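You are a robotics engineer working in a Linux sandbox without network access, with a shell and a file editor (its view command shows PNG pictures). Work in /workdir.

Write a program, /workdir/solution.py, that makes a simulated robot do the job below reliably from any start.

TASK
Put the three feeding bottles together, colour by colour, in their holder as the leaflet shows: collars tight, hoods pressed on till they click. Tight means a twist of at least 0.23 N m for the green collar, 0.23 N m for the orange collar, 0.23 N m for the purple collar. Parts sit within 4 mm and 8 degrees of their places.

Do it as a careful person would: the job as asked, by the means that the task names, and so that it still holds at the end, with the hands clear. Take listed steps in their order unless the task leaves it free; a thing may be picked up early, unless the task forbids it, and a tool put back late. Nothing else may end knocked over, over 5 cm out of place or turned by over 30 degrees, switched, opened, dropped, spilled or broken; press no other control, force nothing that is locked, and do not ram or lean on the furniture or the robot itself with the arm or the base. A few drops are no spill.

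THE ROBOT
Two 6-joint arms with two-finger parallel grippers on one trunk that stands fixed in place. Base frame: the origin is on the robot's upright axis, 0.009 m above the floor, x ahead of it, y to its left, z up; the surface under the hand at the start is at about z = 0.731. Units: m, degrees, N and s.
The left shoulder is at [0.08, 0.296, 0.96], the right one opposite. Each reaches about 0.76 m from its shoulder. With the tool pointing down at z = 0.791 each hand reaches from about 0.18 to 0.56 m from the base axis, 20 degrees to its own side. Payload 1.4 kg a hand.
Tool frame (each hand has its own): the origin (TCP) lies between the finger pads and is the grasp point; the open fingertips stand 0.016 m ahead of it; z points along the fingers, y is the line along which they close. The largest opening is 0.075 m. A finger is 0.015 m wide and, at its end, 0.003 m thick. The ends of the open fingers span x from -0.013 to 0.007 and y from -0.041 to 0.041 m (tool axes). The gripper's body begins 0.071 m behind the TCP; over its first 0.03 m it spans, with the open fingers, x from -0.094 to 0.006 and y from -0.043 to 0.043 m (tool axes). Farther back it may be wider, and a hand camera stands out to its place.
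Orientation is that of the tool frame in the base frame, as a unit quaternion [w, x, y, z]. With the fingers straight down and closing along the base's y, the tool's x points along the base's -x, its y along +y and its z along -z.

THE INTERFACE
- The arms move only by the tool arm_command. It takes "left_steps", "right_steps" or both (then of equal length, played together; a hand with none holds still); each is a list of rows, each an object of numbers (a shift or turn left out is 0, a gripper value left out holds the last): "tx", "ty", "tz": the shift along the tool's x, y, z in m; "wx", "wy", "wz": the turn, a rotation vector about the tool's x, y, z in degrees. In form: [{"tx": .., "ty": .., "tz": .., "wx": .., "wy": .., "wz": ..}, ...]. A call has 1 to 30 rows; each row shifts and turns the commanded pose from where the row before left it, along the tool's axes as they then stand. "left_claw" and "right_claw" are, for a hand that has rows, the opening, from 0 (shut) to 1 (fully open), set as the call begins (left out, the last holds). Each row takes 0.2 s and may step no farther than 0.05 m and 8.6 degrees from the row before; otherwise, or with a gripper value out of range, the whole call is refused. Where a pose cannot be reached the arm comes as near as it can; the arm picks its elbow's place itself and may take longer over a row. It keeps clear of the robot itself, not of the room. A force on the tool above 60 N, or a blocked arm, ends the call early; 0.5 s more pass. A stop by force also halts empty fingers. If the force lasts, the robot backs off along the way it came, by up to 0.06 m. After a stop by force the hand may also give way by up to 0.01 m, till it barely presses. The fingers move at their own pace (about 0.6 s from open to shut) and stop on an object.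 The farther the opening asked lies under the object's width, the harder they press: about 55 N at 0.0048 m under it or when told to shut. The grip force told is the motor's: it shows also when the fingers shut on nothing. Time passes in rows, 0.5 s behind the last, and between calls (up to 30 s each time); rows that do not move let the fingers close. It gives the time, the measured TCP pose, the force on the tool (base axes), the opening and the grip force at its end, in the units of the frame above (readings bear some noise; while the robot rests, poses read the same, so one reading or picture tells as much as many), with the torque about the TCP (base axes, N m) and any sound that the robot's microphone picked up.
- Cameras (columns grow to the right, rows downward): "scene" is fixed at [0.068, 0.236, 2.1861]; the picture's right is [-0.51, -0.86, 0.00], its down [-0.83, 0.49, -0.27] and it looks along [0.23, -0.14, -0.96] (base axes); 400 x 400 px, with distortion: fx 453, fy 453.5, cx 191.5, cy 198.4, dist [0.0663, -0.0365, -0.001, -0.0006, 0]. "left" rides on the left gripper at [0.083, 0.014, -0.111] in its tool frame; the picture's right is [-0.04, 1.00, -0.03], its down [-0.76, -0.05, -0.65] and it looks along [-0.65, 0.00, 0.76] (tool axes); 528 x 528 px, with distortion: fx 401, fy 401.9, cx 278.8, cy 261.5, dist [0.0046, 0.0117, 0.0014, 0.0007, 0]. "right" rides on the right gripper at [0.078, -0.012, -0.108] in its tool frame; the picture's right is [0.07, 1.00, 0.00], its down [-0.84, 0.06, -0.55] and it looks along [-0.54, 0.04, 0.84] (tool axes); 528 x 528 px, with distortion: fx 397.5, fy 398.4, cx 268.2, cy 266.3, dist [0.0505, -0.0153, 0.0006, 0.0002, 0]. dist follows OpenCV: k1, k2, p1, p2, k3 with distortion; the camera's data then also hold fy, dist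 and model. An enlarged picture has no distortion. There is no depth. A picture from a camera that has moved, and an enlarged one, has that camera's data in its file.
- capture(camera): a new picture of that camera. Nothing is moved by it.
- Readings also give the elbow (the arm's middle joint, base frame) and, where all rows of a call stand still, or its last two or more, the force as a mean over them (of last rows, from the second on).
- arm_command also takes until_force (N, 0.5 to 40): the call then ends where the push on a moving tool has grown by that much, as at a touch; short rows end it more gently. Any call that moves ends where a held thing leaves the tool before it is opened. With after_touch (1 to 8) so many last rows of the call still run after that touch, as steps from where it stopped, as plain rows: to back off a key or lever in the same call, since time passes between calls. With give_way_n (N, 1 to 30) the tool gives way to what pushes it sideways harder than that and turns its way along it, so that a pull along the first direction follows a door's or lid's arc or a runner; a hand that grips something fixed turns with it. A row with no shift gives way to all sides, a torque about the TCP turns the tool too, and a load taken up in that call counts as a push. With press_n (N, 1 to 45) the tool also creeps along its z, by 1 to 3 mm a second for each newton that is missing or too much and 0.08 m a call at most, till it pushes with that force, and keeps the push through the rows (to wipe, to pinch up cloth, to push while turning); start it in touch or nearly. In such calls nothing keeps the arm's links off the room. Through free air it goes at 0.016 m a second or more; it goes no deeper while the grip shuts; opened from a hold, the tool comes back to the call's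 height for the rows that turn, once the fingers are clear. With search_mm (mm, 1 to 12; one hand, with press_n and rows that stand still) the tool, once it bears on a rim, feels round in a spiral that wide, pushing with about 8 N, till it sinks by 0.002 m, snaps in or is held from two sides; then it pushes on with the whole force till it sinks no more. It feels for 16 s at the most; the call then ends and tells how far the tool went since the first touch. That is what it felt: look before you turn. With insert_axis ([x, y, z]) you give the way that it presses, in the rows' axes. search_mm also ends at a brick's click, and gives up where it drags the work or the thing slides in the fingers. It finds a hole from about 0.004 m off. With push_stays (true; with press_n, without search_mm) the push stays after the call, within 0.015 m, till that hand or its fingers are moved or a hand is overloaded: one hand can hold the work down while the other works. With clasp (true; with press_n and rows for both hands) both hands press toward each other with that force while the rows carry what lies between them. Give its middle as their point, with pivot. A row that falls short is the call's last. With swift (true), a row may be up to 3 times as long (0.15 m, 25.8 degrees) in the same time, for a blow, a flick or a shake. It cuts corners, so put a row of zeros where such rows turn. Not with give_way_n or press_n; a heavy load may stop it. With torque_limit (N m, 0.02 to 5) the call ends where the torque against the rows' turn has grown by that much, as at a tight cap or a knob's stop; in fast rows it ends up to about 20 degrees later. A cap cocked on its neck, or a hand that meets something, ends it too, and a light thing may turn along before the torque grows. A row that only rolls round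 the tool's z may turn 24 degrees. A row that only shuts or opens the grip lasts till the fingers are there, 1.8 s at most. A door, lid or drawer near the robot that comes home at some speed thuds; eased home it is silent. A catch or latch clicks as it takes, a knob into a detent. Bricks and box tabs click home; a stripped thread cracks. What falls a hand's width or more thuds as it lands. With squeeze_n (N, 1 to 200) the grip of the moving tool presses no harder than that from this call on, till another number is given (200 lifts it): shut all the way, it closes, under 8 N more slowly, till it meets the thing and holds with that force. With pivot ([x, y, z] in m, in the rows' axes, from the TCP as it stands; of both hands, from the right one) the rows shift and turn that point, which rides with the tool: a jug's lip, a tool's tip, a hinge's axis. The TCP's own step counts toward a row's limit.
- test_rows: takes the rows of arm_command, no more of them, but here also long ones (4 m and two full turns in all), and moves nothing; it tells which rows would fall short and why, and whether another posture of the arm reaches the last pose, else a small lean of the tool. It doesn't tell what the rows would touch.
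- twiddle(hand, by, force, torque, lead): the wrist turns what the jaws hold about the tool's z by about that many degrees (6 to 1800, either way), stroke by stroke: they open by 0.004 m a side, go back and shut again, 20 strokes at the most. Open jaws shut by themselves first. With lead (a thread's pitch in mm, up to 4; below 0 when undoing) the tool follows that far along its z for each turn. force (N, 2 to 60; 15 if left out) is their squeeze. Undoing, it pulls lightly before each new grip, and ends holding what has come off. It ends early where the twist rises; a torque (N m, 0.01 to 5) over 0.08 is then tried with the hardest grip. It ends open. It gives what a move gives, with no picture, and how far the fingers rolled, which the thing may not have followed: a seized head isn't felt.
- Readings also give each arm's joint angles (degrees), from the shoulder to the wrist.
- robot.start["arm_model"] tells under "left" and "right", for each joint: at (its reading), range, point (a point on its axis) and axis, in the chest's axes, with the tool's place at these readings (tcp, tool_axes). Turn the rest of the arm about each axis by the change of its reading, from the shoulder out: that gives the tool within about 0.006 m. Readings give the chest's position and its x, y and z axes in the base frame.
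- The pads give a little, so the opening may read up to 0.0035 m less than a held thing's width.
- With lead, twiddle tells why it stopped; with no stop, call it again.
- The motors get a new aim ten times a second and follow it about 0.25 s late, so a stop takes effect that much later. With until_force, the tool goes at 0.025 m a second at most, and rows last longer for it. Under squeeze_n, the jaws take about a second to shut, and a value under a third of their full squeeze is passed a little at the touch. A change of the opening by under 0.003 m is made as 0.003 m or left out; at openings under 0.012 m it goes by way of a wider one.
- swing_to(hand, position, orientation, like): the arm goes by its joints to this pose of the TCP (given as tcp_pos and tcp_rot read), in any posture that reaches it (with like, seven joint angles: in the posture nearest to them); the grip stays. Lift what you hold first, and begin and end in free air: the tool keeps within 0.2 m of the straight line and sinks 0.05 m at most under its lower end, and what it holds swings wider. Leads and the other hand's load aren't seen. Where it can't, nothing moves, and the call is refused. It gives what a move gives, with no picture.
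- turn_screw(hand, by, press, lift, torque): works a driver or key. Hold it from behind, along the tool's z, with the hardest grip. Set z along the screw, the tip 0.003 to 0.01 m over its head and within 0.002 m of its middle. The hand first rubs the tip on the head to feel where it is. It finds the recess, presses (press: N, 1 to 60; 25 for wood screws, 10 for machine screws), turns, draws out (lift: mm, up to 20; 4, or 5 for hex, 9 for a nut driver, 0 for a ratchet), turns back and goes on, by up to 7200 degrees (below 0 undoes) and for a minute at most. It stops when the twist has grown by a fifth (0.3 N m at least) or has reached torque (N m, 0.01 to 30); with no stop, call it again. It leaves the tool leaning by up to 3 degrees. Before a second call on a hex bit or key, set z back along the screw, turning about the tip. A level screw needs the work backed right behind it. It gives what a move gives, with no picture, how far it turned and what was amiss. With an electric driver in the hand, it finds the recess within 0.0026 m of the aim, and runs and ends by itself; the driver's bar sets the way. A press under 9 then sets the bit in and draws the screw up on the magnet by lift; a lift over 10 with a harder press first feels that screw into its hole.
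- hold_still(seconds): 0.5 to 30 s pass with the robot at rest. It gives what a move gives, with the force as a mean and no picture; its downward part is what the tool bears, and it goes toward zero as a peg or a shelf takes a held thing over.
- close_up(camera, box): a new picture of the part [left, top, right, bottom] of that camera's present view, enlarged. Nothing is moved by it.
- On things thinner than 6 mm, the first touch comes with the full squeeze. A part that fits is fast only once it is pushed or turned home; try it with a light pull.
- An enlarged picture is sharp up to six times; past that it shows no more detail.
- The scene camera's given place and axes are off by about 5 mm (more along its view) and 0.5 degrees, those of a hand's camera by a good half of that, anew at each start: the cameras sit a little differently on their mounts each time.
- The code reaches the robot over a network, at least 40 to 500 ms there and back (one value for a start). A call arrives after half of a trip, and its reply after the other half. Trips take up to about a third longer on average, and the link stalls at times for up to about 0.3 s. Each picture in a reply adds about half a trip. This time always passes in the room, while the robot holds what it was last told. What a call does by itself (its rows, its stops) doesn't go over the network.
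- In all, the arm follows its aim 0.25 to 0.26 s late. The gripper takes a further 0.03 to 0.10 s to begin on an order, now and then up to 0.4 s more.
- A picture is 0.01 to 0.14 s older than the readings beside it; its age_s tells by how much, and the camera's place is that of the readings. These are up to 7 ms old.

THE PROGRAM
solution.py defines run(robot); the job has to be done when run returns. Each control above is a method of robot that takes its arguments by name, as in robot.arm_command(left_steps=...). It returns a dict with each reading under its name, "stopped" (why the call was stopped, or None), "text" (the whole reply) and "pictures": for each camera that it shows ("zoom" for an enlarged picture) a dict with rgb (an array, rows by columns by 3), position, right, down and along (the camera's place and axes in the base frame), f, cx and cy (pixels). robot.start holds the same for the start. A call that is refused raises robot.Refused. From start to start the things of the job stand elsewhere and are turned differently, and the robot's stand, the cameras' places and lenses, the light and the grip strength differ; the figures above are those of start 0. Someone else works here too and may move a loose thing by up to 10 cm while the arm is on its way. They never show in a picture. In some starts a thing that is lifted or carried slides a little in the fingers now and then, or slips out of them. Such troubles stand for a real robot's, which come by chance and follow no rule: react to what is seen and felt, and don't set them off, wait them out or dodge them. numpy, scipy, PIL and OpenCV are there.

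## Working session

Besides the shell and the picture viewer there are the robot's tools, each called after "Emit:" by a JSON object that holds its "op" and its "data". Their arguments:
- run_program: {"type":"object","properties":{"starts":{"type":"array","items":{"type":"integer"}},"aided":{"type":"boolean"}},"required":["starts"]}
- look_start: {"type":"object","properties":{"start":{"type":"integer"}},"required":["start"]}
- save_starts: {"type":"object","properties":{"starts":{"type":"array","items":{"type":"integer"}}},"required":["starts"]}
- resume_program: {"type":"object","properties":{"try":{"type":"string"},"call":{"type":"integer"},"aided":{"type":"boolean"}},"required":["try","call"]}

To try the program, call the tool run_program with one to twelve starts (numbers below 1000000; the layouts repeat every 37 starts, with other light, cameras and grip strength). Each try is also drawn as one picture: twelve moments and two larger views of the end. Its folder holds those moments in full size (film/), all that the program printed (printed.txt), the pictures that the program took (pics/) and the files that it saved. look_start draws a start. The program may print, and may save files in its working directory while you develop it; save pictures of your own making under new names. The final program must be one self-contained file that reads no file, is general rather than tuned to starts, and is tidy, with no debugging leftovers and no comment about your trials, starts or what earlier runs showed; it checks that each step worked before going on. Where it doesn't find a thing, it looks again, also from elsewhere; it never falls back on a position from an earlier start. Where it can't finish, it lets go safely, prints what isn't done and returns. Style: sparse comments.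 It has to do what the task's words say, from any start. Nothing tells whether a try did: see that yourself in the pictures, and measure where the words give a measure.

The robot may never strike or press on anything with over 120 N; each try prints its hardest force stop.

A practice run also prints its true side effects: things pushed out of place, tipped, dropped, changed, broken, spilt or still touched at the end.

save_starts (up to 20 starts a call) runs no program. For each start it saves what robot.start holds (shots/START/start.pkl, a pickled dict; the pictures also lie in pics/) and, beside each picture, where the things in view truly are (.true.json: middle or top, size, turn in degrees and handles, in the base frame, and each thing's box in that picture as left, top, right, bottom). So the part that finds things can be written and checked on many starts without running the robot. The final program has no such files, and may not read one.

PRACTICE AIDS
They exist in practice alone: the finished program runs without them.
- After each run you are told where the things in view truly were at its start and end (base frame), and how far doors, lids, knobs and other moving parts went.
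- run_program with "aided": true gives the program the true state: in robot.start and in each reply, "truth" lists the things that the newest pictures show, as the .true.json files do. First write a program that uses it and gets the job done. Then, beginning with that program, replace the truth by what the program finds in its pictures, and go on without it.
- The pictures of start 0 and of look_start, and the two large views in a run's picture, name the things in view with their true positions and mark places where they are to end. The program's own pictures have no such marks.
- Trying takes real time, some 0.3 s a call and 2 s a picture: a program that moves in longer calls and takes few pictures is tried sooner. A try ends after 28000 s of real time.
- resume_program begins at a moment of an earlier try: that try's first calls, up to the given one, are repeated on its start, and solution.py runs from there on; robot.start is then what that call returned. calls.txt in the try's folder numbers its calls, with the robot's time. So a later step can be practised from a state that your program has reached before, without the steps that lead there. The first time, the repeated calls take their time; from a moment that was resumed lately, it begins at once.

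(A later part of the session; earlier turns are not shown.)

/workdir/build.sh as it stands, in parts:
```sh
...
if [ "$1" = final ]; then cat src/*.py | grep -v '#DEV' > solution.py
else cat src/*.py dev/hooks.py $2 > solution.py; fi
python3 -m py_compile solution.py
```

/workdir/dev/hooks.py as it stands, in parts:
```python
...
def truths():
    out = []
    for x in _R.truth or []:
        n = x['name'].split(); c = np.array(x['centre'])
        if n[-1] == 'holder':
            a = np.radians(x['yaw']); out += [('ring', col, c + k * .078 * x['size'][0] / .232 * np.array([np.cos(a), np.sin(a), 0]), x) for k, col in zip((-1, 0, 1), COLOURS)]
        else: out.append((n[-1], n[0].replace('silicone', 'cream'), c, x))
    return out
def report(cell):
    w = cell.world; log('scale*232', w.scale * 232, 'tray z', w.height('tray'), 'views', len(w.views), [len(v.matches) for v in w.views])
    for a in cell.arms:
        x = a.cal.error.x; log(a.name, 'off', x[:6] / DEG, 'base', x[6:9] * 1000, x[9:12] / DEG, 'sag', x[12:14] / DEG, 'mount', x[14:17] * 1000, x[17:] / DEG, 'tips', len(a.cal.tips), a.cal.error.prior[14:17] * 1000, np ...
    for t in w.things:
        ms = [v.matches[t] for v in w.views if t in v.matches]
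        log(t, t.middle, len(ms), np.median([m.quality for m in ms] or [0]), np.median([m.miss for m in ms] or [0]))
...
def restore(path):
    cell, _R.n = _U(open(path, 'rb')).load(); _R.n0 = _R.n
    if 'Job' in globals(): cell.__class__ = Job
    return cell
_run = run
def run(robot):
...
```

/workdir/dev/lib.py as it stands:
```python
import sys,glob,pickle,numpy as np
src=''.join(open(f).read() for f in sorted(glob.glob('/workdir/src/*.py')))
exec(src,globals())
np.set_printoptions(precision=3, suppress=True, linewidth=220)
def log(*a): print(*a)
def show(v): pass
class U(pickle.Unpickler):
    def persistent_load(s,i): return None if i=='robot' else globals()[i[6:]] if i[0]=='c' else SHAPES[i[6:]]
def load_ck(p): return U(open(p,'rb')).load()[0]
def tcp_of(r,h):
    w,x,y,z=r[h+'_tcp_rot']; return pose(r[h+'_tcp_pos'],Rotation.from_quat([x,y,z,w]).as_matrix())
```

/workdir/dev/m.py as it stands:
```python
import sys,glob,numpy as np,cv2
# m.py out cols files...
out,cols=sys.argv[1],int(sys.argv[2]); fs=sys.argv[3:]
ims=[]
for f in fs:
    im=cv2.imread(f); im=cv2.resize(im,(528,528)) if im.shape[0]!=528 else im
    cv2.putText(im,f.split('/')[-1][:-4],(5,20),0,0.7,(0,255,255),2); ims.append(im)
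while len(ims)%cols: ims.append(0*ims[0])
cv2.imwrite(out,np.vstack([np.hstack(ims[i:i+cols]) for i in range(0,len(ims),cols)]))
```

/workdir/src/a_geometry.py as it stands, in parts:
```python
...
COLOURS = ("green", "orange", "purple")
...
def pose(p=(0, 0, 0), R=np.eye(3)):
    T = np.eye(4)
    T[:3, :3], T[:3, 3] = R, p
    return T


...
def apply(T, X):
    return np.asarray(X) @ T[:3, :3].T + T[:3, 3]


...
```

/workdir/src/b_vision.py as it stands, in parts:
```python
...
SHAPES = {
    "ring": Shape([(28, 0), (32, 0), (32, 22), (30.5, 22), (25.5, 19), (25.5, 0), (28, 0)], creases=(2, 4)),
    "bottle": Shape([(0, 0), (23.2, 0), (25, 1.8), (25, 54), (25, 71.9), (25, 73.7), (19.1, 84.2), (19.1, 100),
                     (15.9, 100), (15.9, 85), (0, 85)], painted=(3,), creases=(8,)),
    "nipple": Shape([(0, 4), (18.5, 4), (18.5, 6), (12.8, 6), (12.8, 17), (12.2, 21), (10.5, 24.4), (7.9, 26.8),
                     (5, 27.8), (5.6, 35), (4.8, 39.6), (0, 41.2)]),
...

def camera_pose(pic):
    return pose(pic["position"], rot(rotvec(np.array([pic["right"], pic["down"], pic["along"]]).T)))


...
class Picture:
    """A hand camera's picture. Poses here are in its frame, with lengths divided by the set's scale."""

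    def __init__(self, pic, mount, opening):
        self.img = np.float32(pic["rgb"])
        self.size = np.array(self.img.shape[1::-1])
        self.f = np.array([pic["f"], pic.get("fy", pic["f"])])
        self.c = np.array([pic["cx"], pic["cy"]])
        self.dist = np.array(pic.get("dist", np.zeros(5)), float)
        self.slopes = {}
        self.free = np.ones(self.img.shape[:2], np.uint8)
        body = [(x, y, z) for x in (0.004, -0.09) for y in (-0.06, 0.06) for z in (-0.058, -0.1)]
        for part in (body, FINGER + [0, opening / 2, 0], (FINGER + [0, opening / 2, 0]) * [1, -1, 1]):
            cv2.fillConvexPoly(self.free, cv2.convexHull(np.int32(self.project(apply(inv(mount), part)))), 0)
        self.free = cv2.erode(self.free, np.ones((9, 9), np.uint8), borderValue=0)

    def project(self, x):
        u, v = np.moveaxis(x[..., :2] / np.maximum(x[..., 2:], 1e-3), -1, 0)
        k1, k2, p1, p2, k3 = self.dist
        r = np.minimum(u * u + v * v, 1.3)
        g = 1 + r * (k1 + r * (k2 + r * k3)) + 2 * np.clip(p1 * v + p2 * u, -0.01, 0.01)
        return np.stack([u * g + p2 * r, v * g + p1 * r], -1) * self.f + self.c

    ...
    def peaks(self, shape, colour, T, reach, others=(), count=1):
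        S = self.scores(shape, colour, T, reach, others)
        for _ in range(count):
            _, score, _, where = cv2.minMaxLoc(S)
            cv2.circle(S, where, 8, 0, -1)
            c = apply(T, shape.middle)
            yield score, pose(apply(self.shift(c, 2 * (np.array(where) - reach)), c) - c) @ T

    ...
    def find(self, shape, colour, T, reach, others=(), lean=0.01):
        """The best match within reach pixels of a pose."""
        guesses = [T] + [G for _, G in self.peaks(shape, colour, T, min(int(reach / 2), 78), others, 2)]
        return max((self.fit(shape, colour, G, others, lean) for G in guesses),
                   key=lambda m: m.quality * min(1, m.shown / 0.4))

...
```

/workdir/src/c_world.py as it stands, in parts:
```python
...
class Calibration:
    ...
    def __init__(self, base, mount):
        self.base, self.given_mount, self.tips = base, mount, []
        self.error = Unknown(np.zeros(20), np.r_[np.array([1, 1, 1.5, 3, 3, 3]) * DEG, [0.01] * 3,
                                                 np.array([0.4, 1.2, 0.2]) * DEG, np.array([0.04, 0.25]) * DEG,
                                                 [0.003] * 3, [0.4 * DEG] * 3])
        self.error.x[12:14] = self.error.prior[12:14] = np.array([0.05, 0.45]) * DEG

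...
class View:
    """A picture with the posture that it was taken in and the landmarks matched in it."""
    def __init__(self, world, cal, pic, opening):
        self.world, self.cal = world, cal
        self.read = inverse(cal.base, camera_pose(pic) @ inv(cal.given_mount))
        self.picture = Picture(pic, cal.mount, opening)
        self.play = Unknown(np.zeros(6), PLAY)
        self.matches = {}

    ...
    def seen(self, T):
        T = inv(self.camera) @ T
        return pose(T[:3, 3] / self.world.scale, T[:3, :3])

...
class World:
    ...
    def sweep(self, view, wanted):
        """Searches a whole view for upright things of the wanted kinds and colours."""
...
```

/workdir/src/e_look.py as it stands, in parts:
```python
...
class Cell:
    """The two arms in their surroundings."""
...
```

Emit:
{"op": "run_program", "data": {"starts": [12,7,36], "aided": true}}

```text
start 12: the program ran to its end; ended at 104 s after 61 calls; force stops 0; side effects: none; picture: runs/010_start12/film.png
truly, at the start (base frame, m): bottle holder middle [0.424, 0.044, 0.758], turned -78.0 degrees; green feeding bottle middle [0.379, 0.325, 0.799], turned -20.0 degrees; silicone nipple middle [0.251, 0.362, 0.768], turned -174.0 degrees; orange feeding bottle middle [0.425, 0.27, 0.799], turned -177.0 degrees; silicone nipple middle [0.277, 0.304, 0.768], turned -50.0 degrees; purple feeding bottle middle [0.411, 0.402, 0.799], turned 100.0 degrees; silicone nipple middle [0.293, 0.244, 0.768], turned 34.0 degrees; green collar middle [0.372, -0.281, 0.756], turned 0.0 degrees; green hood middle [0.513, -0.268, 0.77], turned -101.0 degrees; orange collar middle [0.413, -0.357, 0.756], turned -156.0 degrees; orange hood middle [0.484, -0.21, 0.77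], turned 122.0 degrees; purple collar middle [0.391, -0.19, 0.756], turned 71.0 degrees; purple hood middle [0.525, -0.347, 0.77], turned 175.0 degrees; bottle tray middle [0.343, 0.328, 0.748], turned -81.0 degrees; collar tray middle [0.451, -0.28, 0.748], turned -85.0 degrees
truly, at the end (base frame, m): bottle holder middle [0.424, 0.044, 0.758], turned -78.0 degrees; green feeding bottle middle [0.379, 0.325, 0.799], turned -20.0 degrees; silicone nipple middle [0.251, 0.362, 0.768], turned -174.0 degrees; orange feeding bottle middle [0.425, 0.27, 0.799], turned -177.0 degrees; silicone nipple middle [0.277, 0.304, 0.768], turned -50.0 degrees; purple feeding bottle middle [0.411, 0.402, 0.799], turned 100.0 degrees; silicone nipple middle [0.293, 0.244, 0.768], turned 34.0 degrees; green collar middle [0.372, -0.281, 0.756], turned 0.0 degrees; green hood middle [0.513, -0.268, 0.77], turned -101.0 degrees; orange collar middle [0.413, -0.357, 0.756], turned -156.0 degrees; orange hood middle [0.484, -0.21, 0.77], turned 122.0 degrees; purple collar middle [0.391, -0.19, 0.756], turned 71.0 degrees; purple hood middle [0.525, -0.347, 0.77], turned 175.0 degrees; bottle tray middle [0.343, 0.328, 0.748], turned -81.0 degrees; collar tray middle [0.451, -0.28, 0.748], turned -85.0 degrees

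start 7: the program ran to its end; ended at 84 s after 50 calls; force stops 0; side effects: none; picture: runs/010_start7/film.png
truly, at the start (base frame, m): bottle holder middle [0.452, -0.059, 0.763], turned -98.0 degrees; green feeding bottle middle [0.539, 0.27, 0.801], turned 75.0 degrees; silicone nipple middle [0.385, 0.312, 0.773], turned 25.0 degrees; orange feeding bottle middle [0.518, 0.15, 0.801], turned -167.0 degrees; silicone nipple middle [0.383, 0.253, 0.773], turned -53.0 degrees; purple feeding bottle middle [0.499, 0.224, 0.801], turned -34.0 degrees; silicone nipple middle [0.365, 0.194, 0.773], turned 93.0 degrees; green collar middle [0.305, -0.397, 0.763], turned 100.0 degrees; green hood middle [0.413, -0.443, 0.775], turned 98.0 degrees; orange collar middle [0.343, -0.333, 0.763], turned -178.0 degrees; orange hood middle [0.43, -0.297, 0.775], turned -37.0 degrees; purple collar middle [0.323, -0.28, 0.763], turned -113.0 degrees; purple hood middle [0.421, -0.36, 0.775], turned -74.0 degrees; collar tray middle [0.378, -0.358, 0.756], turned -99.0 degrees; bottle tray middle [0.457, 0.238, 0.756], turned -98.0 degrees
truly, at the end (base frame, m): bottle holder middle [0.452, -0.059, 0.763], turned -98.0 degrees; green feeding bottle middle [0.539, 0.27, 0.801], turned 75.0 degrees; silicone nipple middle [0.385, 0.312, 0.773], turned 25.0 degrees; orange feeding bottle middle [0.518, 0.15, 0.801], turned -167.0 degrees; silicone nipple middle [0.383, 0.253, 0.773], turned -53.0 degrees; purple feeding bottle middle [0.499, 0.224, 0.801], turned -34.0 degrees; silicone nipple middle [0.365, 0.194, 0.773], turned 93.0 degrees; green collar middle [0.305, -0.397, 0.763], turned 100.0 degrees; green hood middle [0.413, -0.443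, 0.775], turned 98.0 degrees; orange collar middle [0.343, -0.333, 0.763], turned -178.0 degrees; orange hood middle [0.43, -0.297, 0.775], turned -37.0 degrees; purple collar middle [0.323, -0.28, 0.763], turned -113.0 degrees; purple hood middle [0.421, -0.36, 0.775], turned -74.0 degrees; collar tray middle [0.378, -0.358, 0.756], turned -99.0 degrees; bottle tray middle [0.457, 0.238, 0.756], turned -98.0 degrees

start 36: the program ran to its end; ended at 53 s after 38 calls; force stops 0; side effects: none; picture: runs/010_start36/film.png
truly, at the start (base frame, m): bottle holder middle [0.423, 0.018, 0.757], turned -92.0 degrees; green feeding bottle middle [0.463, 0.273, 0.799], turned -126.0 degrees; silicone nipple middle [0.258, 0.354, 0.768], turned -79.0 degrees; orange feeding bottle middle [0.401, 0.432, 0.799], turned 132.0 degrees; silicone nipple middle [0.27, 0.295, 0.768], turned -164.0 degrees; purple feeding bottle middle [0.379, 0.333, 0.799], turned -60.0 degrees; silicone nipple middle [0.28, 0.239, 0.768], turned -17.0 degrees; green collar middle [0.383, -0.218, 0.756], turned 29.0 degrees; green hood middle [0.514, -0.339, 0.77], turned 18.0 degrees; orange collar middle [0.408, -0.285, 0.756], turned -5.0 degrees; orange hood middle [0.507, -0.273, 0.77], turned 52.0 degrees; purple collar middle [0.42, -0.38, 0.756], turned 133.0 degrees; purple hood middle [0.518, -0.195, 0.77], turned -178.0 degrees; bottle tray middle [0.337, 0.321, 0.748], turned -77.0 degrees; collar tray middle [0.461, -0.285, 0.748], turned -79.0 degrees; bottle set leaflet middle [0.691, 0.114, 0.874], turned -78.0 degrees
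truly, at the end (base frame, m): bottle holder middle [0.423, 0.018, 0.757], turned -92.0 degrees; green feeding bottle middle [0.463, 0.273, 0.799], turned -126.0 degrees; silicone nipple middle [0.258, 0.354, 0.768], turned -79.0 degrees; orange feeding bottle middle [0.401, 0.432, 0.799], turned 132.0 degrees; silicone nipple middle [0.27, 0.295, 0.768], turned -164.0 degrees; purple feeding bottle middle [0.379, 0.333, 0.799], turned -60.0 degrees; silicone nipple middle [0.28, 0.239, 0.768], turned -17.0 degrees; green collar middle [0.383, -0.218, 0.756], turned 29.0 degrees; green hood middle [0.514, -0.339, 0.77], turned 18.0 degrees; orange collar middle [0.408, -0.285, 0.756], turned -5.0 degrees; orange hood middle [0.507, -0.273, 0.77], turned 52.0 degrees; purple collar middle [0.42, -0.38, 0.756], turned 133.0 degrees; purple hood middle [0.518, -0.195, 0.77], turned -178.0 degrees; bottle tray middle [0.337, 0.321, 0.748], turned -77.0 degrees; collar tray middle [0.461, -0.285, 0.748], turned -79.0 degrees; bottle set leaflet middle [0.691, 0.114, 0.874], turned -78.0 degrees
CRASH
```

```bash
cd /workdir && for s in 12 7 36; do echo == $s; cut -c1-250 runs/010_start$s/log.txt; done; python3 dev/m.py tmp/a.png 4 $(ls runs/010_start36/pics/*_left.png | tail -n +2)
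```

```text
== 12
[5 4.9] adopt green ring [0.363 0.142 0.749] 0.905 0.935
[8 9.4] adopt orange ring [0.43  0.048 0.757] 0.9441 0.9741
[8 9.4] adopt purple ring [ 0.446 -0.031  0.757] 0.885 0.915
[11 13.8] adopt purple bottle [0.428 0.399 0.744] 0.8191 0.8491
[11 13.8] adopt orange bottle [0.439 0.266 0.744] 0.691 0.721
[14 17.7] adopt nipple [0.266 0.358 0.746] 0.9742 1.0042
[14 17.7] adopt nipple [0.307 0.239 0.746] 0.9733 1.0033
[14 17.7] adopt nipple [0.291 0.3   0.746] 0.9414 0.9714
[20 27.4] adopt green bottle [0.397 0.319 0.745] 0.8448 0.8748
[41 65.5] adopt orange hood [ 0.493 -0.215  0.743] 0.9229 0.9529
[41 65.5] adopt green collar [ 0.38  -0.286  0.743] 0.9185 0.9485
[41 65.5] adopt green hood [ 0.522 -0.274  0.743] 0.8821 0.9421
[41 65.5] adopt purple collar [ 0.399 -0.195  0.743] 0.9043 0.9343
[41 65.5] adopt orange collar [ 0.422 -0.362  0.743] 0.9043 0.9343
[41 65.5] adopt purple hood [ 0.534 -0.352  0.743] 0.8391 0.8691
[61 103.6] scale*232 247.689 tray z 0.746 views 18 [5, 3, 5, 6, 2, 4, 5, 7, 5, 3, 3, 7, 9, 6, 6, 7, 4, 4]
[61 103.6] left off [-0.3 -0.7 -0.2 -4.4 -1.5  0.2] base [-8.5  0.2  2.6] [-0.008  0.016 -0.011] sag [0.061 0.506] mount [ 0.   1.1 -2.8] [-0.075  0.244 -0.007] tips 11 [ 0.2  1.1 -2.8] [0.153 0.057 0.222] fric [0.437 0.874 0.929 1.062 1.202 1.038]
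[61 103.6] right off [-0.6  0.8  0.   2.3 -1.6 -2.4] base [ 8.4 -0.2 -3.1] [ 0.2 -2.  -0. ] sag [0.068 0.486] mount [ 2.6  0.5 -2.6] [-0.217  0.163  0.033] tips 5 [ 3.2  0.5 -2.7] [3.4 1.  3.1] fric [0.508 0.971 1.155 1.112 1.067 1.142]
[61 103.6] green ring [0.413 0.119 0.762] 10 0.7957 0.1465
[61 103.6] orange ring [0.428 0.037 0.762] 10 0.9291 0.1712
[61 103.6] purple ring [ 0.444 -0.045  0.762] 9 0.8544 0.171
[61 103.6] purple bottle [0.423 0.395 0.796] 6 0.8674 0.2027
[61 103.6] orange bottle [0.434 0.263 0.796] 6 0.858 0.2593
[61 103.6] nipple [0.261 0.358 0.767] 5 0.9547 0.2892
[61 103.6] nipple [0.302 0.239 0.767] 3 0.9735 0.2906
[61 103.6] nipple [0.286 0.299 0.767] 6 0.9567 0.2462
[61 103.6] green bottle [0.389 0.318 0.796] 7 0.8846 0.2025
[61 103.6] orange hood [ 0.484 -0.218  0.769] 6 0.8512 0.2303
[61 103.6] green collar [ 0.37  -0.288  0.756] 5 0.9397 0.2069
[61 103.6] green hood [ 0.512 -0.277  0.769] 5 0.8388 0.2444
[61 103.6] purple collar [ 0.391 -0.197  0.756] 5 0.8609 0.2075
[61 103.6] orange collar [ 0.41  -0.364  0.756] 4 0.9121 0.2123
[61 103.6] purple hood [ 0.522 -0.356  0.769] 4 0.8409 0.1831
[61 103.6] CHECKPOINT survey
[61 103.6] cpu 10.9976
== 7
[7 7.7] adopt nipple [0.375 0.189 0.745] 0.9639 0.9939
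[7 7.7] adopt nipple [0.389 0.31  0.745] 0.9621 0.9921
[7 7.7] adopt green ring [0.482 0.007 0.749] 0.8805 0.9105
[7 7.7] adopt nipple [0.389 0.25  0.745] 0.8749 0.9049
[7 7.7] adopt purple bottle [0.508 0.225 0.745] 0.8414 0.8714
[7 7.7] adopt green bottle [0.545 0.273 0.745] 0.8031 0.8331
[10 12.1] adopt orange bottle [0.52  0.147 0.749] 0.9039 0.9339
[10 12.1] adopt purple ring [ 0.44  -0.14   0.753] 0.8346 0.8646
[10 12.1] adopt orange ring [ 0.451 -0.064  0.753] 0.8326 0.8626
[30 49.7] adopt green collar [ 0.311 -0.395  0.753] 0.9818 1.0118
[30 49.7] adopt green hood [ 0.419 -0.439  0.753] 0.9558 0.9858
[30 49.7] adopt purple collar [ 0.328 -0.276  0.753] 0.918 0.948
[30 49.7] adopt orange collar [ 0.348 -0.33   0.753] 0.9089 0.9389
[30 49.7] adopt purple hood [ 0.426 -0.356  0.753] 0.8435 0.8735
[30 49.7] adopt orange hood [ 0.435 -0.293  0.753] 0.8234 0.8534
[50 83.5] scale*232 222.5913 tray z 0.7534 views 14 [7, 7, 5, 6, 5, 3, 2, 8, 6, 7, 5, 8, 3, 3]
[50 83.5] left off [-0.   0.3 -0.5  0.8  1.3 -1.6] base [ 3.5 -1.9 -2.1] [-0.073 -1.074 -0.002] sag [0.06  0.473] mount [ 1.1  1.7 -3.5] [ 0.208  0.145 -0.009] tips 7 [ 1.2  1.6 -3.5] [0.11  0.068 0.201] fric [0.522 1.079 1.122 1.181 1.039 1.094]
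[50 83.5] right off [ 0.4 -0.1  0.1 -2.  -1.7 -3.1] base [-3.5  1.9 -0.1] [ 0.16  -0.878  0.016] sag [0.051 0.469] mount [-0.7 -0.3  3.6] [-0.09   0.25   0.137] tips 6 [-0.6 -0.   3.6] [0.244 0.134 0.227] fric [0.531 1.195 1.201 1.006 0.992 1.049]
[50 83.5] nipple [0.368 0.196 0.774] 3 0.9638 0.3451
[50 83.5] nipple [0.386 0.314 0.774] 3 0.9613 0.2783
[50 83.5] green ring [0.465 0.017 0.768] 8 0.7481 0.1559
[50 83.5] nipple [0.386 0.255 0.774] 5 0.9598 0.2071
[50 83.5] purple bottle [0.502 0.226 0.803] 6 0.8467 0.2156
[50 83.5] green bottle [0.541 0.273 0.803] 4 0.8596 0.2256
[50 83.5] orange bottle [0.52  0.152 0.804] 6 0.8931 0.2563
[50 83.5] purple ring [ 0.445 -0.131  0.769] 8 0.8376 0.186
[50 83.5] orange ring [ 0.455 -0.057  0.768] 8 0.7801 0.1844
[50 83.5] green collar [ 0.309 -0.395  0.764] 4 0.9671 0.2034
[50 83.5] green hood [ 0.417 -0.44   0.776] 4 0.8578 0.2271
[50 83.5] purple collar [ 0.327 -0.278  0.763] 3 0.8215 0.1864
[50 83.5] orange collar [ 0.347 -0.331  0.763] 4 0.8981 0.1836
[50 83.5] purple hood [ 0.425 -0.357  0.776] 4 0.7924 0.217
[50 83.5] orange hood [ 0.434 -0.295  0.776] 5 0.8368 0.1956
[50 83.5] CHECKPOINT survey
[50 83.5] cpu 8.1606
== 36
[5 4.1] adopt nipple [0.266 0.243 0.745] 0.9437 0.9737
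[5 4.1] adopt green ring [0.403 0.111 0.749] 0.9258 0.9558
[5 4.1] adopt nipple [0.246 0.358 0.745] 0.9134 0.9434
[5 4.1] adopt nipple [0.257 0.298 0.745] 0.9079 0.9379
[5 4.1] adopt orange bottle [0.386 0.432 0.745] 0.8625 0.8925
[5 4.1] adopt green bottle [0.443 0.276 0.745] 0.8345 0.8645
[5 4.1] adopt orange ring [0.398 0.031 0.749] 0.7848 0.8148
[14 15.4] adopt purple ring [ 0.422 -0.068  0.75 ] 0.6908 0.7208
[38 52.6] Traceback (most recent call last):
  File "solution.py", line 1062, in run
    try: (experiment if 'experiment' in globals() else _run)(_R)
         ~~~~~~~~~~~~~~~~~~~~~~~~~~~~~~~~~~~~~~~~~~~~~~~~~~~^^^^
  File "solution.py", line 1000, in run
    cell.survey()
    ~~~~~~~~~~~^^
  File "solution.py", line 962, in survey
    self.scan(self.left, [(k, c) for k in ("ring", "bottle") for c in COLOURS] + [("nipple", "cream")] * 3)
    ~~~~~~~~~^^^^^^^^^^^^^^^^^^^^^^^^^^^^^^^^^^^^^^^^^^^^^^^^^^^^^^^^^^^^^^^^^^^^^^^^^^^^^^^^^^^^^^^^^^^^^^
  File "solution.py", line 946, in scan
    raise Trouble("not found: " + ", ".join(f"{colour} {kind}" for kind, colour in wanted))
<run_path>.Trouble: not found: purple bottle

[38 52.6] cpu 5.8933
```

View /workdir/tmp/a.png

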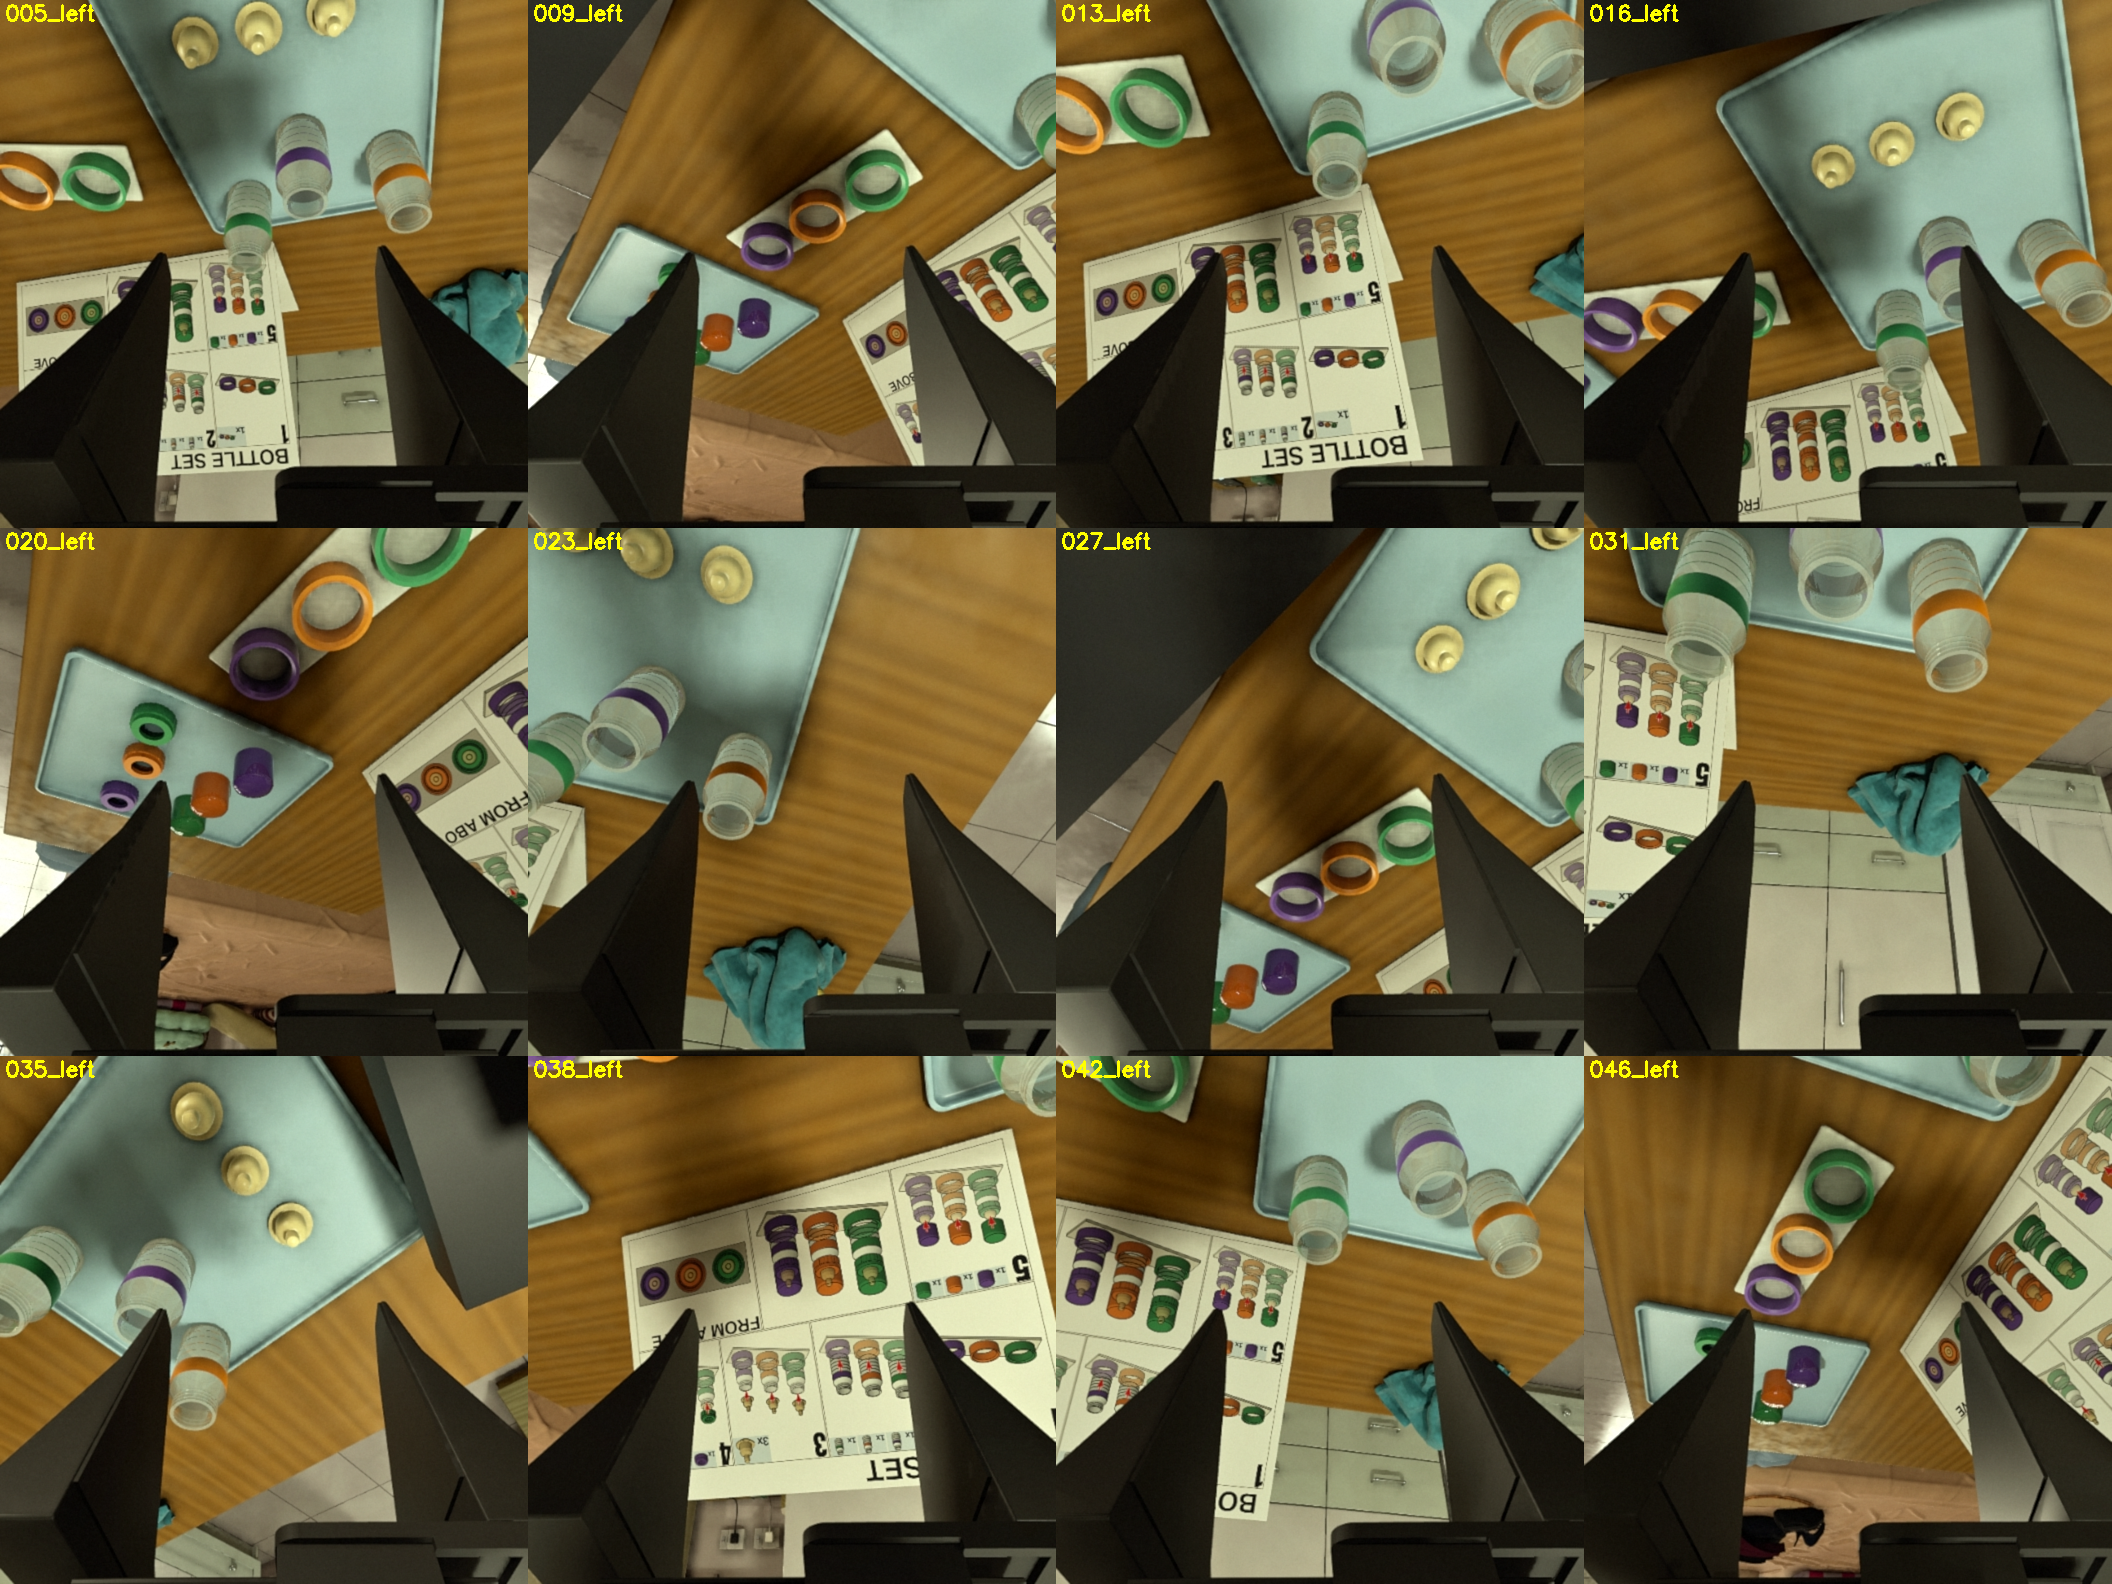

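```bash
cd /workdir/dev && cat >> lib.py <<'E'
from PIL import Image
def captures(d):
    """(call number, hand, pic, opening, truth)"""
    start,n0,calls=pickle.load(open(f'/workdir/runs/{d}/calls.pkl','rb'))
    fs=sorted(f for f in glob.glob(f'/workdir/runs/{d}/pics/*.png') if not f.split('/')[-1].startswith('000'))
    fs=sorted(fs,key=lambda f:int(f.split('/')[-1].split('_')[0]))
    caps=[]; op={h:start.get(h+'_gripper_width',0.075) for h in('left','right')}
    for i,(name,k,r) in enumerate(calls):
        if isinstance(r,dict):
            for h in op: op[h]=r.get(h+'_gripper_width',op[h])
            if name in('capture','close_up'): caps.append((n0+i+1,k['camera'],list(r['pictures'].values())[0],op.get(k['camera']),r.get('truth')))
    for c,f in zip(caps,fs[len(fs)-len(caps):]): c[2]['rgb']=np.array(Image.open(f).convert('RGB')); c[2]['file']=f
    return start,caps
class Fake:
    def __init__(s,start): s.start=start
def draw(img,picture,m,col=None):
    if len(m.X)==0: return
    px=picture.project(apply(m.T,m.X))*2+0.5
    for p,g in zip(px,m.good): cv2.circle(img,tuple(np.int32(p*8)),8,col or ((0,255,0) if g else (255,0,0)),-1,cv2.LINE_AA,3)
def big(pic): return cv2.resize(np.uint8(pic['rgb'] if isinstance(pic,dict) else pic),None,fx=2,fy=2,interpolation=cv2.INTER_CUBIC)
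E
cat > t7.py <<'E'
from lib import *
start,caps=captures('010_start36')
cell=Cell(Fake(start)); w=cell.world
for n,h,pic,op,_ in [caps[i] for i in (0,5,8,10)]:
    v=View(w,cell.left.cal,pic,op)
    for t,_,m in w.sweep(v,[('bottle',c) for c in COLOURS]+[('ring','purple')]): print(n,t,t.p,m.quality,m.shown,m.good.mean())
    T=v.seen(pose([0.37,0.335,0.745]))
    m=v.picture.find(SHAPES['bottle'],'purple',T,40,lean=0.04); print('find',m.quality,m.shown,m.good.mean(),[round(s,3) for s,_ in v.picture.peaks(SHAPES['bottle'],'purple',T,28,count=3)])
E
python3 t7.py
```

```text
5 green bottle [0.439 0.277 0.745] 0.8345388458379798 1.0 0.8776223776223776
5 green bottle [0.363 0.136 0.745] 0.5241935472811268 1.0 0.5244755244755245
5 orange bottle [0.382 0.434 0.745] 0.862459502590393 1.0 0.916083916083916
5 orange bottle [0.354 0.07  0.745] 0.5499999988911115 0.7377622377622378 0.5450236966824644
5 purple bottle [0.36  0.337 0.745] 0.648829265079624 1.0 0.8732394366197183
find 0.632165348185968 1.0 0.8028169014084507 [0.433, 0.183, 0.124]
20 green bottle [0.445 0.268 0.745] 0.819024620284823 0.5809859154929577 0.8303030303030303
20 orange bottle [0.384 0.424 0.745] 0.7302626751012375 0.9859154929577465 0.7392857142857143
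20 purple bottle [0.363 0.327 0.745] 0.6750322780902565 1.0 0.7992957746478874
find 0.6144392681080398 1.0 0.7640845070422535 [0.381, 0.101, 0.071]
29 green bottle [0.447 0.267 0.745] 0.8923076900648824 0.6795774647887324 0.8963730569948186
29 orange bottle [0.388 0.427 0.745] 0.9178571406953728 0.7535211267605634 0.9158878504672897
29 purple bottle [0.366 0.327 0.745] 0.6544668328491032 0.8063380281690141 0.759825327510917
find 0.6715019494509421 0.8063380281690141 0.7685589519650655 [0.422, 0.086, 0.073]
35 green bottle [0.448 0.279 0.745] 0.8324480278349383 1.0 0.8556338028169014
35 orange bottle [0.388 0.44  0.745] 0.8783787419405529 1.0 0.9125874125874126
35 purple bottle [0.364 0.338 0.745] 0.5544893987392677 1.0 0.6408450704225352
find 0.6379379101951318 1.0 0.7535211267605634 [0.382, 0.103, 0.071]
```

```bash
cd /workdir/dev && cat t6.py; cat > wb.py <<'E'
from lib import *
import json
rows=[]
for s in range(37):
    st=pickle.load(open(f'/workdir/shots/{s}/start.pkl','rb')); cell=Cell(Fake(st))
    for a in cell.arms:
        v=View(cell.world,a.cal,st['pictures'][a.name],0.075); img=v.picture.img
        g=img[(cv2.dilate(v.picture.free,np.ones((41,41),np.uint8))==0)&(img.max(2)<120)].mean(0)
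        L=np.log(img+1); free=v.picture.free>0
        lum=img.min(2); th=np.percentile(lum[free],90); b=img[free&(lum>=th)&(img.max(2)<250)].mean(0)
        ch=lambda c:np.log(c[[0,2]]/c[1])
        print(s,a.name,g,ch(g),ch(b)); rows.append(np.r_[ch(g),ch(b)])
rows=np.array(rows); print(np.nanmean(rows,0),np.nanstd(rows,0),np.nanstd(rows[:,:2]-rows[:,2:],0))
E
python3 wb.py | tail -30
```

```text
import pickle,time,sys
for f in 'a_geometry','b_vision','c_world': exec(open(f'src/{f}.py').read())
np.set_printoptions(precision=3,suppress=True,linewidth=200)
import json
W=[(k,c) for k in ('ring','bottle','collar','hood') for c in COLOURS]+[('nipple','cream')]
TP={};FP={};t0=time.time()
for s in range(0,37,2):
    d=pickle.load(open(f'shots/{s}/start.pkl','rb'));tr=[]
    for x in json.load(open(f'shots/{s}/pics/000_scene.true.json'))['things']:
        n=x['name'].split();c=np.array(x['centre'])
        if n[-1]=='holder':
            a=np.radians(x['yaw']);tr+=[('ring',col,c+k*.078*x['size'][0]/.232*np.array([np.cos(a),np.sin(a),0])) for k,col in zip((-1,0,1),COLOURS)]
        else: tr.append((n[-1],n[0].replace('silicone','cream'),c))
    for h,y in (('left',.3),('right',-.3)):
        q=d[h+'_tcp_rot'];T=pose(d[h+'_tcp_pos'],Rotation.from_quat(q[1:]+q[:1]).as_matrix());base=np.array([.06,y,.96])
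        if s==0: print(inverse(base,T)/DEG,d[h+'_joint angles'],chain(base,inverse(base,T))[0]-T)
        w=World();v=View(w,Calibration(base,inv(T)@camera_pose(d['pictures'][h])),d['pictures'][h],.075)
        for t,_,m in w.sweep(v,W):
            ok=any(k==t.kind and c==t.colour and flat(p,t.p)<.045 for k,c,p in tr);near=min(tr,key=lambda e:flat(e[2],t.p))
            (TP if ok else FP).setdefault(str(t),[]).append(round(float(m.quality),2) if ok else (s,round(float(m.quality),2),near[1][0]+near[0][0]))
print(time.time()-t0)
for k in sorted(TP): print(k,len(TP[k]),np.percentile(TP[k],[0,20,50]),'FP',sorted(FP.get(k,[]),key=lambda e:-e[1])[:7])
22 right [41.529 33.422 26.145] [ 0.217 -0.246] [ 0.051 -0.076]
23 left [32.125 30.957 29.803] [ 0.037 -0.038] [-0.052  0.001]
23 right [32.316 30.71  31.31 ] [0.051 0.019] [0.017 0.004]
24 left [26.037 24.637 20.636] [ 0.055 -0.177] [-0.129  0.011]
24 right [20.285 18.217 12.663] [ 0.108 -0.364] [-0.084 -0.118]
25 left [28.935 27.471 24.888] [ 0.052 -0.099] [-0.086  0.014]
25 right [24.131 21.962 20.896] [ 0.094 -0.05 ] [-0.099  0.044]
26 left [21.088 18.513 15.505] [ 0.13  -0.177] [-0.086 -0.063]
26 right [24.766 20.69  17.632] [ 0.18 -0.16] [ 0.067 -0.098]
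27 left [30.726 25.592 19.545] [ 0.183 -0.27 ] [-0.05  -0.078]
27 right [44.457 38.121 32.613] [ 0.154 -0.156] [-0.088 -0.036]
28 left [34.596 31.083 28.496] [ 0.107 -0.087] [-0.037  0.051]
28 right [32.698 22.521 15.501] [ 0.373 -0.374] [0.034 0.021]
29 left [31.771 23.968 18.327] [ 0.282 -0.268] [-0.058 -0.086]
29 right [21.933 18.941 15.917] [ 0.147 -0.174] [-0.008 -0.058]
30 left [28.694 23.895 18.436] [ 0.183 -0.259] [-0.022 -0.017]
30 right [37.136 32.304 24.999] [ 0.139 -0.256] [ 0.057 -0.14 ]
31 left [32.009 27.299 19.552] [ 0.159 -0.334] [-0.053 -0.054]
31 right [40.013 36.118 30.59 ] [ 0.102 -0.166] [-0.031 -0.03 ]
32 left [30.592 25.903 21.722] [ 0.166 -0.176] [-0.026  0.008]
32 right [40.326 34.636 27.828] [ 0.152 -0.219] [-0.095 -0.05 ]
33 left [28.746 23.614 19.933] [ 0.197 -0.169] [-0.064  0.039]
33 right [28.3   20.112 16.48 ] [ 0.342 -0.199] [-0.096  0.008]
34 left [20.077 16.985 16.353] [ 0.167 -0.038] [-0.005  0.048]
34 right [26.192 25.605 26.455] [0.023 0.033] [-0.058 -0.003]
35 left [23.538 20.737 16.667] [ 0.127 -0.218] [-0.094  0.002]
35 right [20.266 16.972 13.933] [ 0.177 -0.197] [-0.102 -0.046]
36 left [30.858 28.316 19.764] [ 0.086 -0.36 ] [-0.138 -0.128]
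36 right [28.674 22.437 14.49 ] [ 0.245 -0.437] [-0.098  0.019]
[ 0.152 -0.198 -0.058 -0.02 ] [0.073 0.102 0.058 0.051] [0.078 0.089]
```

```bash
cd /workdir && python3 - <<'E'
s=open('src/b_vision.py').read()
s=s.replace('''def camera_pose(pic):''','''def colour_cast(rgb):
    """The tint of the whitest tenth of a picture."""
    px = np.float32(rgb[:400:3, ::3]).reshape(-1, 3)
    px = px[px.max(1) < 250]
    white = px[px.min(1) >= np.percentile(px.min(1), 90)].mean(0) / [0.95, 1, 0.99]
    return np.clip(white / white.mean(), 0.85, 1.15)


def camera_pose(pic):''')
s=s.replace('''def __init__(self, pic, mount, opening):
        self.img = np.float32(pic["rgb"])''','''def __init__(self, pic, mount, opening, cast):
        self.img = np.float32(pic["rgb"] / cast)''')
open('src/b_vision.py','w').write(s)
s=open('src/c_world.py').read()
s=s.replace("self.base, self.given_mount, self.tips = base, mount, []","self.base, self.given_mount, self.tips, self.casts = base, mount, [], []")
s=s.replace("        self.picture = Picture(pic, cal.mount, opening)\n","        cal.casts.append(colour_cast(pic[\"rgb\"]))\n        self.picture = Picture(pic, cal.mount, opening, np.median(cal.casts[:12], 0))\n")
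open('src/c_world.py','w').write(s)
s=open('dev/hooks.py').read()
s=s.replace("    if 'Job' in globals(): cell.__class__ = Job\n","    if 'Job' in globals(): cell.__class__ = Job\n    for a in cell.arms: a.cal.__dict__.setdefault('casts', [])\n")
s=s.replace("log('scale*232', w.scale * 232,","log('scale*232', w.scale * 232, [x['size'][0] for k, c, p, x in truths() if k == 'ring'][:1],")
open('dev/hooks.py','w').write(s)
E
python3 dev/t6.py | tail -15; cd dev; python3 t7.py | grep purple; python3 -c "
import json
for s in (12,7,36,34,19):
  print(s,[(x['name'],x['size']) for x in json.load(open(f'/workdir/shots/{s}/pics/000_scene.true.json'))['things'] if x['name'] in('bottle holder','green feeding bottle')])"
```

```text
 [ 0.  0.  0.  0.]]
83.15797996520996
green bottle 3 [0.71  0.758 0.83 ] FP [(8, 0.62, 'or'), (18, 0.61, 'gr'), (18, 0.6, 'gc'), (26, 0.6, 'gr'), (0, 0.56, 'gr'), (12, 0.55, 'gc'), (30, 0.55, 'gr')]
green collar 11 [0.84 0.9  0.92] FP [(34, 0.88, 'gc'), (34, 0.66, 'oh'), (26, 0.65, 'or'), (6, 0.62, 'gh'), (30, 0.61, 'ct'), (32, 0.58, 'gh'), (30, 0.57, 'bl')]
green hood 6 [0.68  0.81  0.875] FP [(34, 0.99, 'ct'), (24, 0.59, 'ph'), (18, 0.51, 'gc')]
green ring 17 [0.63 0.71 0.76] FP [(22, 0.68, 'or')]
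nipple 33 [0.67  0.854 0.94 ] FP [(30, 0.91, 'cn'), (8, 0.79, 'oh'), (10, 0.78, 'gr'), (2, 0.68, 'oc'), (8, 0.64, 'gr'), (8, 0.63, 'oh'), (26, 0.59, 'oh')]
orange bottle 8 [0.79  0.828 0.875] FP [(34, 0.7, 'gr'), (34, 0.7, 'pr'), (12, 0.65, 'oc'), (16, 0.63, 'or'), (12, 0.59, 'ct'), (18, 0.56, 'or'), (24, 0.56, 'or')]
orange collar 7 [0.79  0.858 0.9  ] FP [(30, 0.73, 'bl'), (16, 0.63, 'pc'), (12, 0.59, 'oh'), (34, 0.59, 'ph'), (26, 0.58, 'oh'), (30, 0.58, 'pr'), (8, 0.57, 'oh')]
orange hood 6 [0.72 0.73 0.86] FP [(4, 0.6, 'oc'), (32, 0.52, 'or')]
orange ring 13 [0.77  0.868 0.91 ] FP [(34, 0.88, 'or')]
purple bottle 4 [0.75  0.798 0.835] FP [(28, 0.64, 'pr'), (4, 0.63, 'pr'), (2, 0.6, 'oc'), (8, 0.59, 'pr'), (10, 0.58, 'pc'), (18, 0.58, 'pr'), (6, 0.57, 'pr')]
purple collar 12 [0.8   0.862 0.92 ] FP [(10, 0.56, 'ph'), (30, 0.53, 'ph'), (20, 0.52, 'ph'), (22, 0.52, 'oh')]
purple hood 4 [0.78  0.786 0.84 ] FP [(26, 0.5, 'pr')]
purple ring 12 [0.74  0.814 0.845] FP [(34, 0.88, 'pr')]
5 purple bottle [0.36  0.337 0.745] 0.7636475389317204 1.0 0.8767605633802817
20 purple bottle [0.363 0.327 0.745] 0.709829578864187 1.0 0.8098591549295775
29 purple bottle [0.366 0.328 0.745] 0.7210950459144495 0.8028169014084507 0.7982456140350878
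35 purple bottle [0.364 0.338 0.745] 0.605086800499005 1.0 0.6584507042253521
12 [('bottle holder', [0.248, 0.081, 0.032]), ('green feeding bottle', [0.053, 0.053, 0.107])]
7 [('bottle holder', [0.223, 0.073, 0.029]), ('green feeding bottle', [0.048, 0.048, 0.096])]
36 [('bottle holder', [0.247, 0.081, 0.032]), ('green feeding bottle', [0.053, 0.053, 0.106])]
34 [('bottle holder', [0.229, 0.075, 0.03]), ('green feeding bottle', [0.049, 0.049, 0.099])]
19 [('bottle holder', [0.249, 0.081, 0.032]), ('green feeding bottle', [0.054, 0.054, 0.107])]
```

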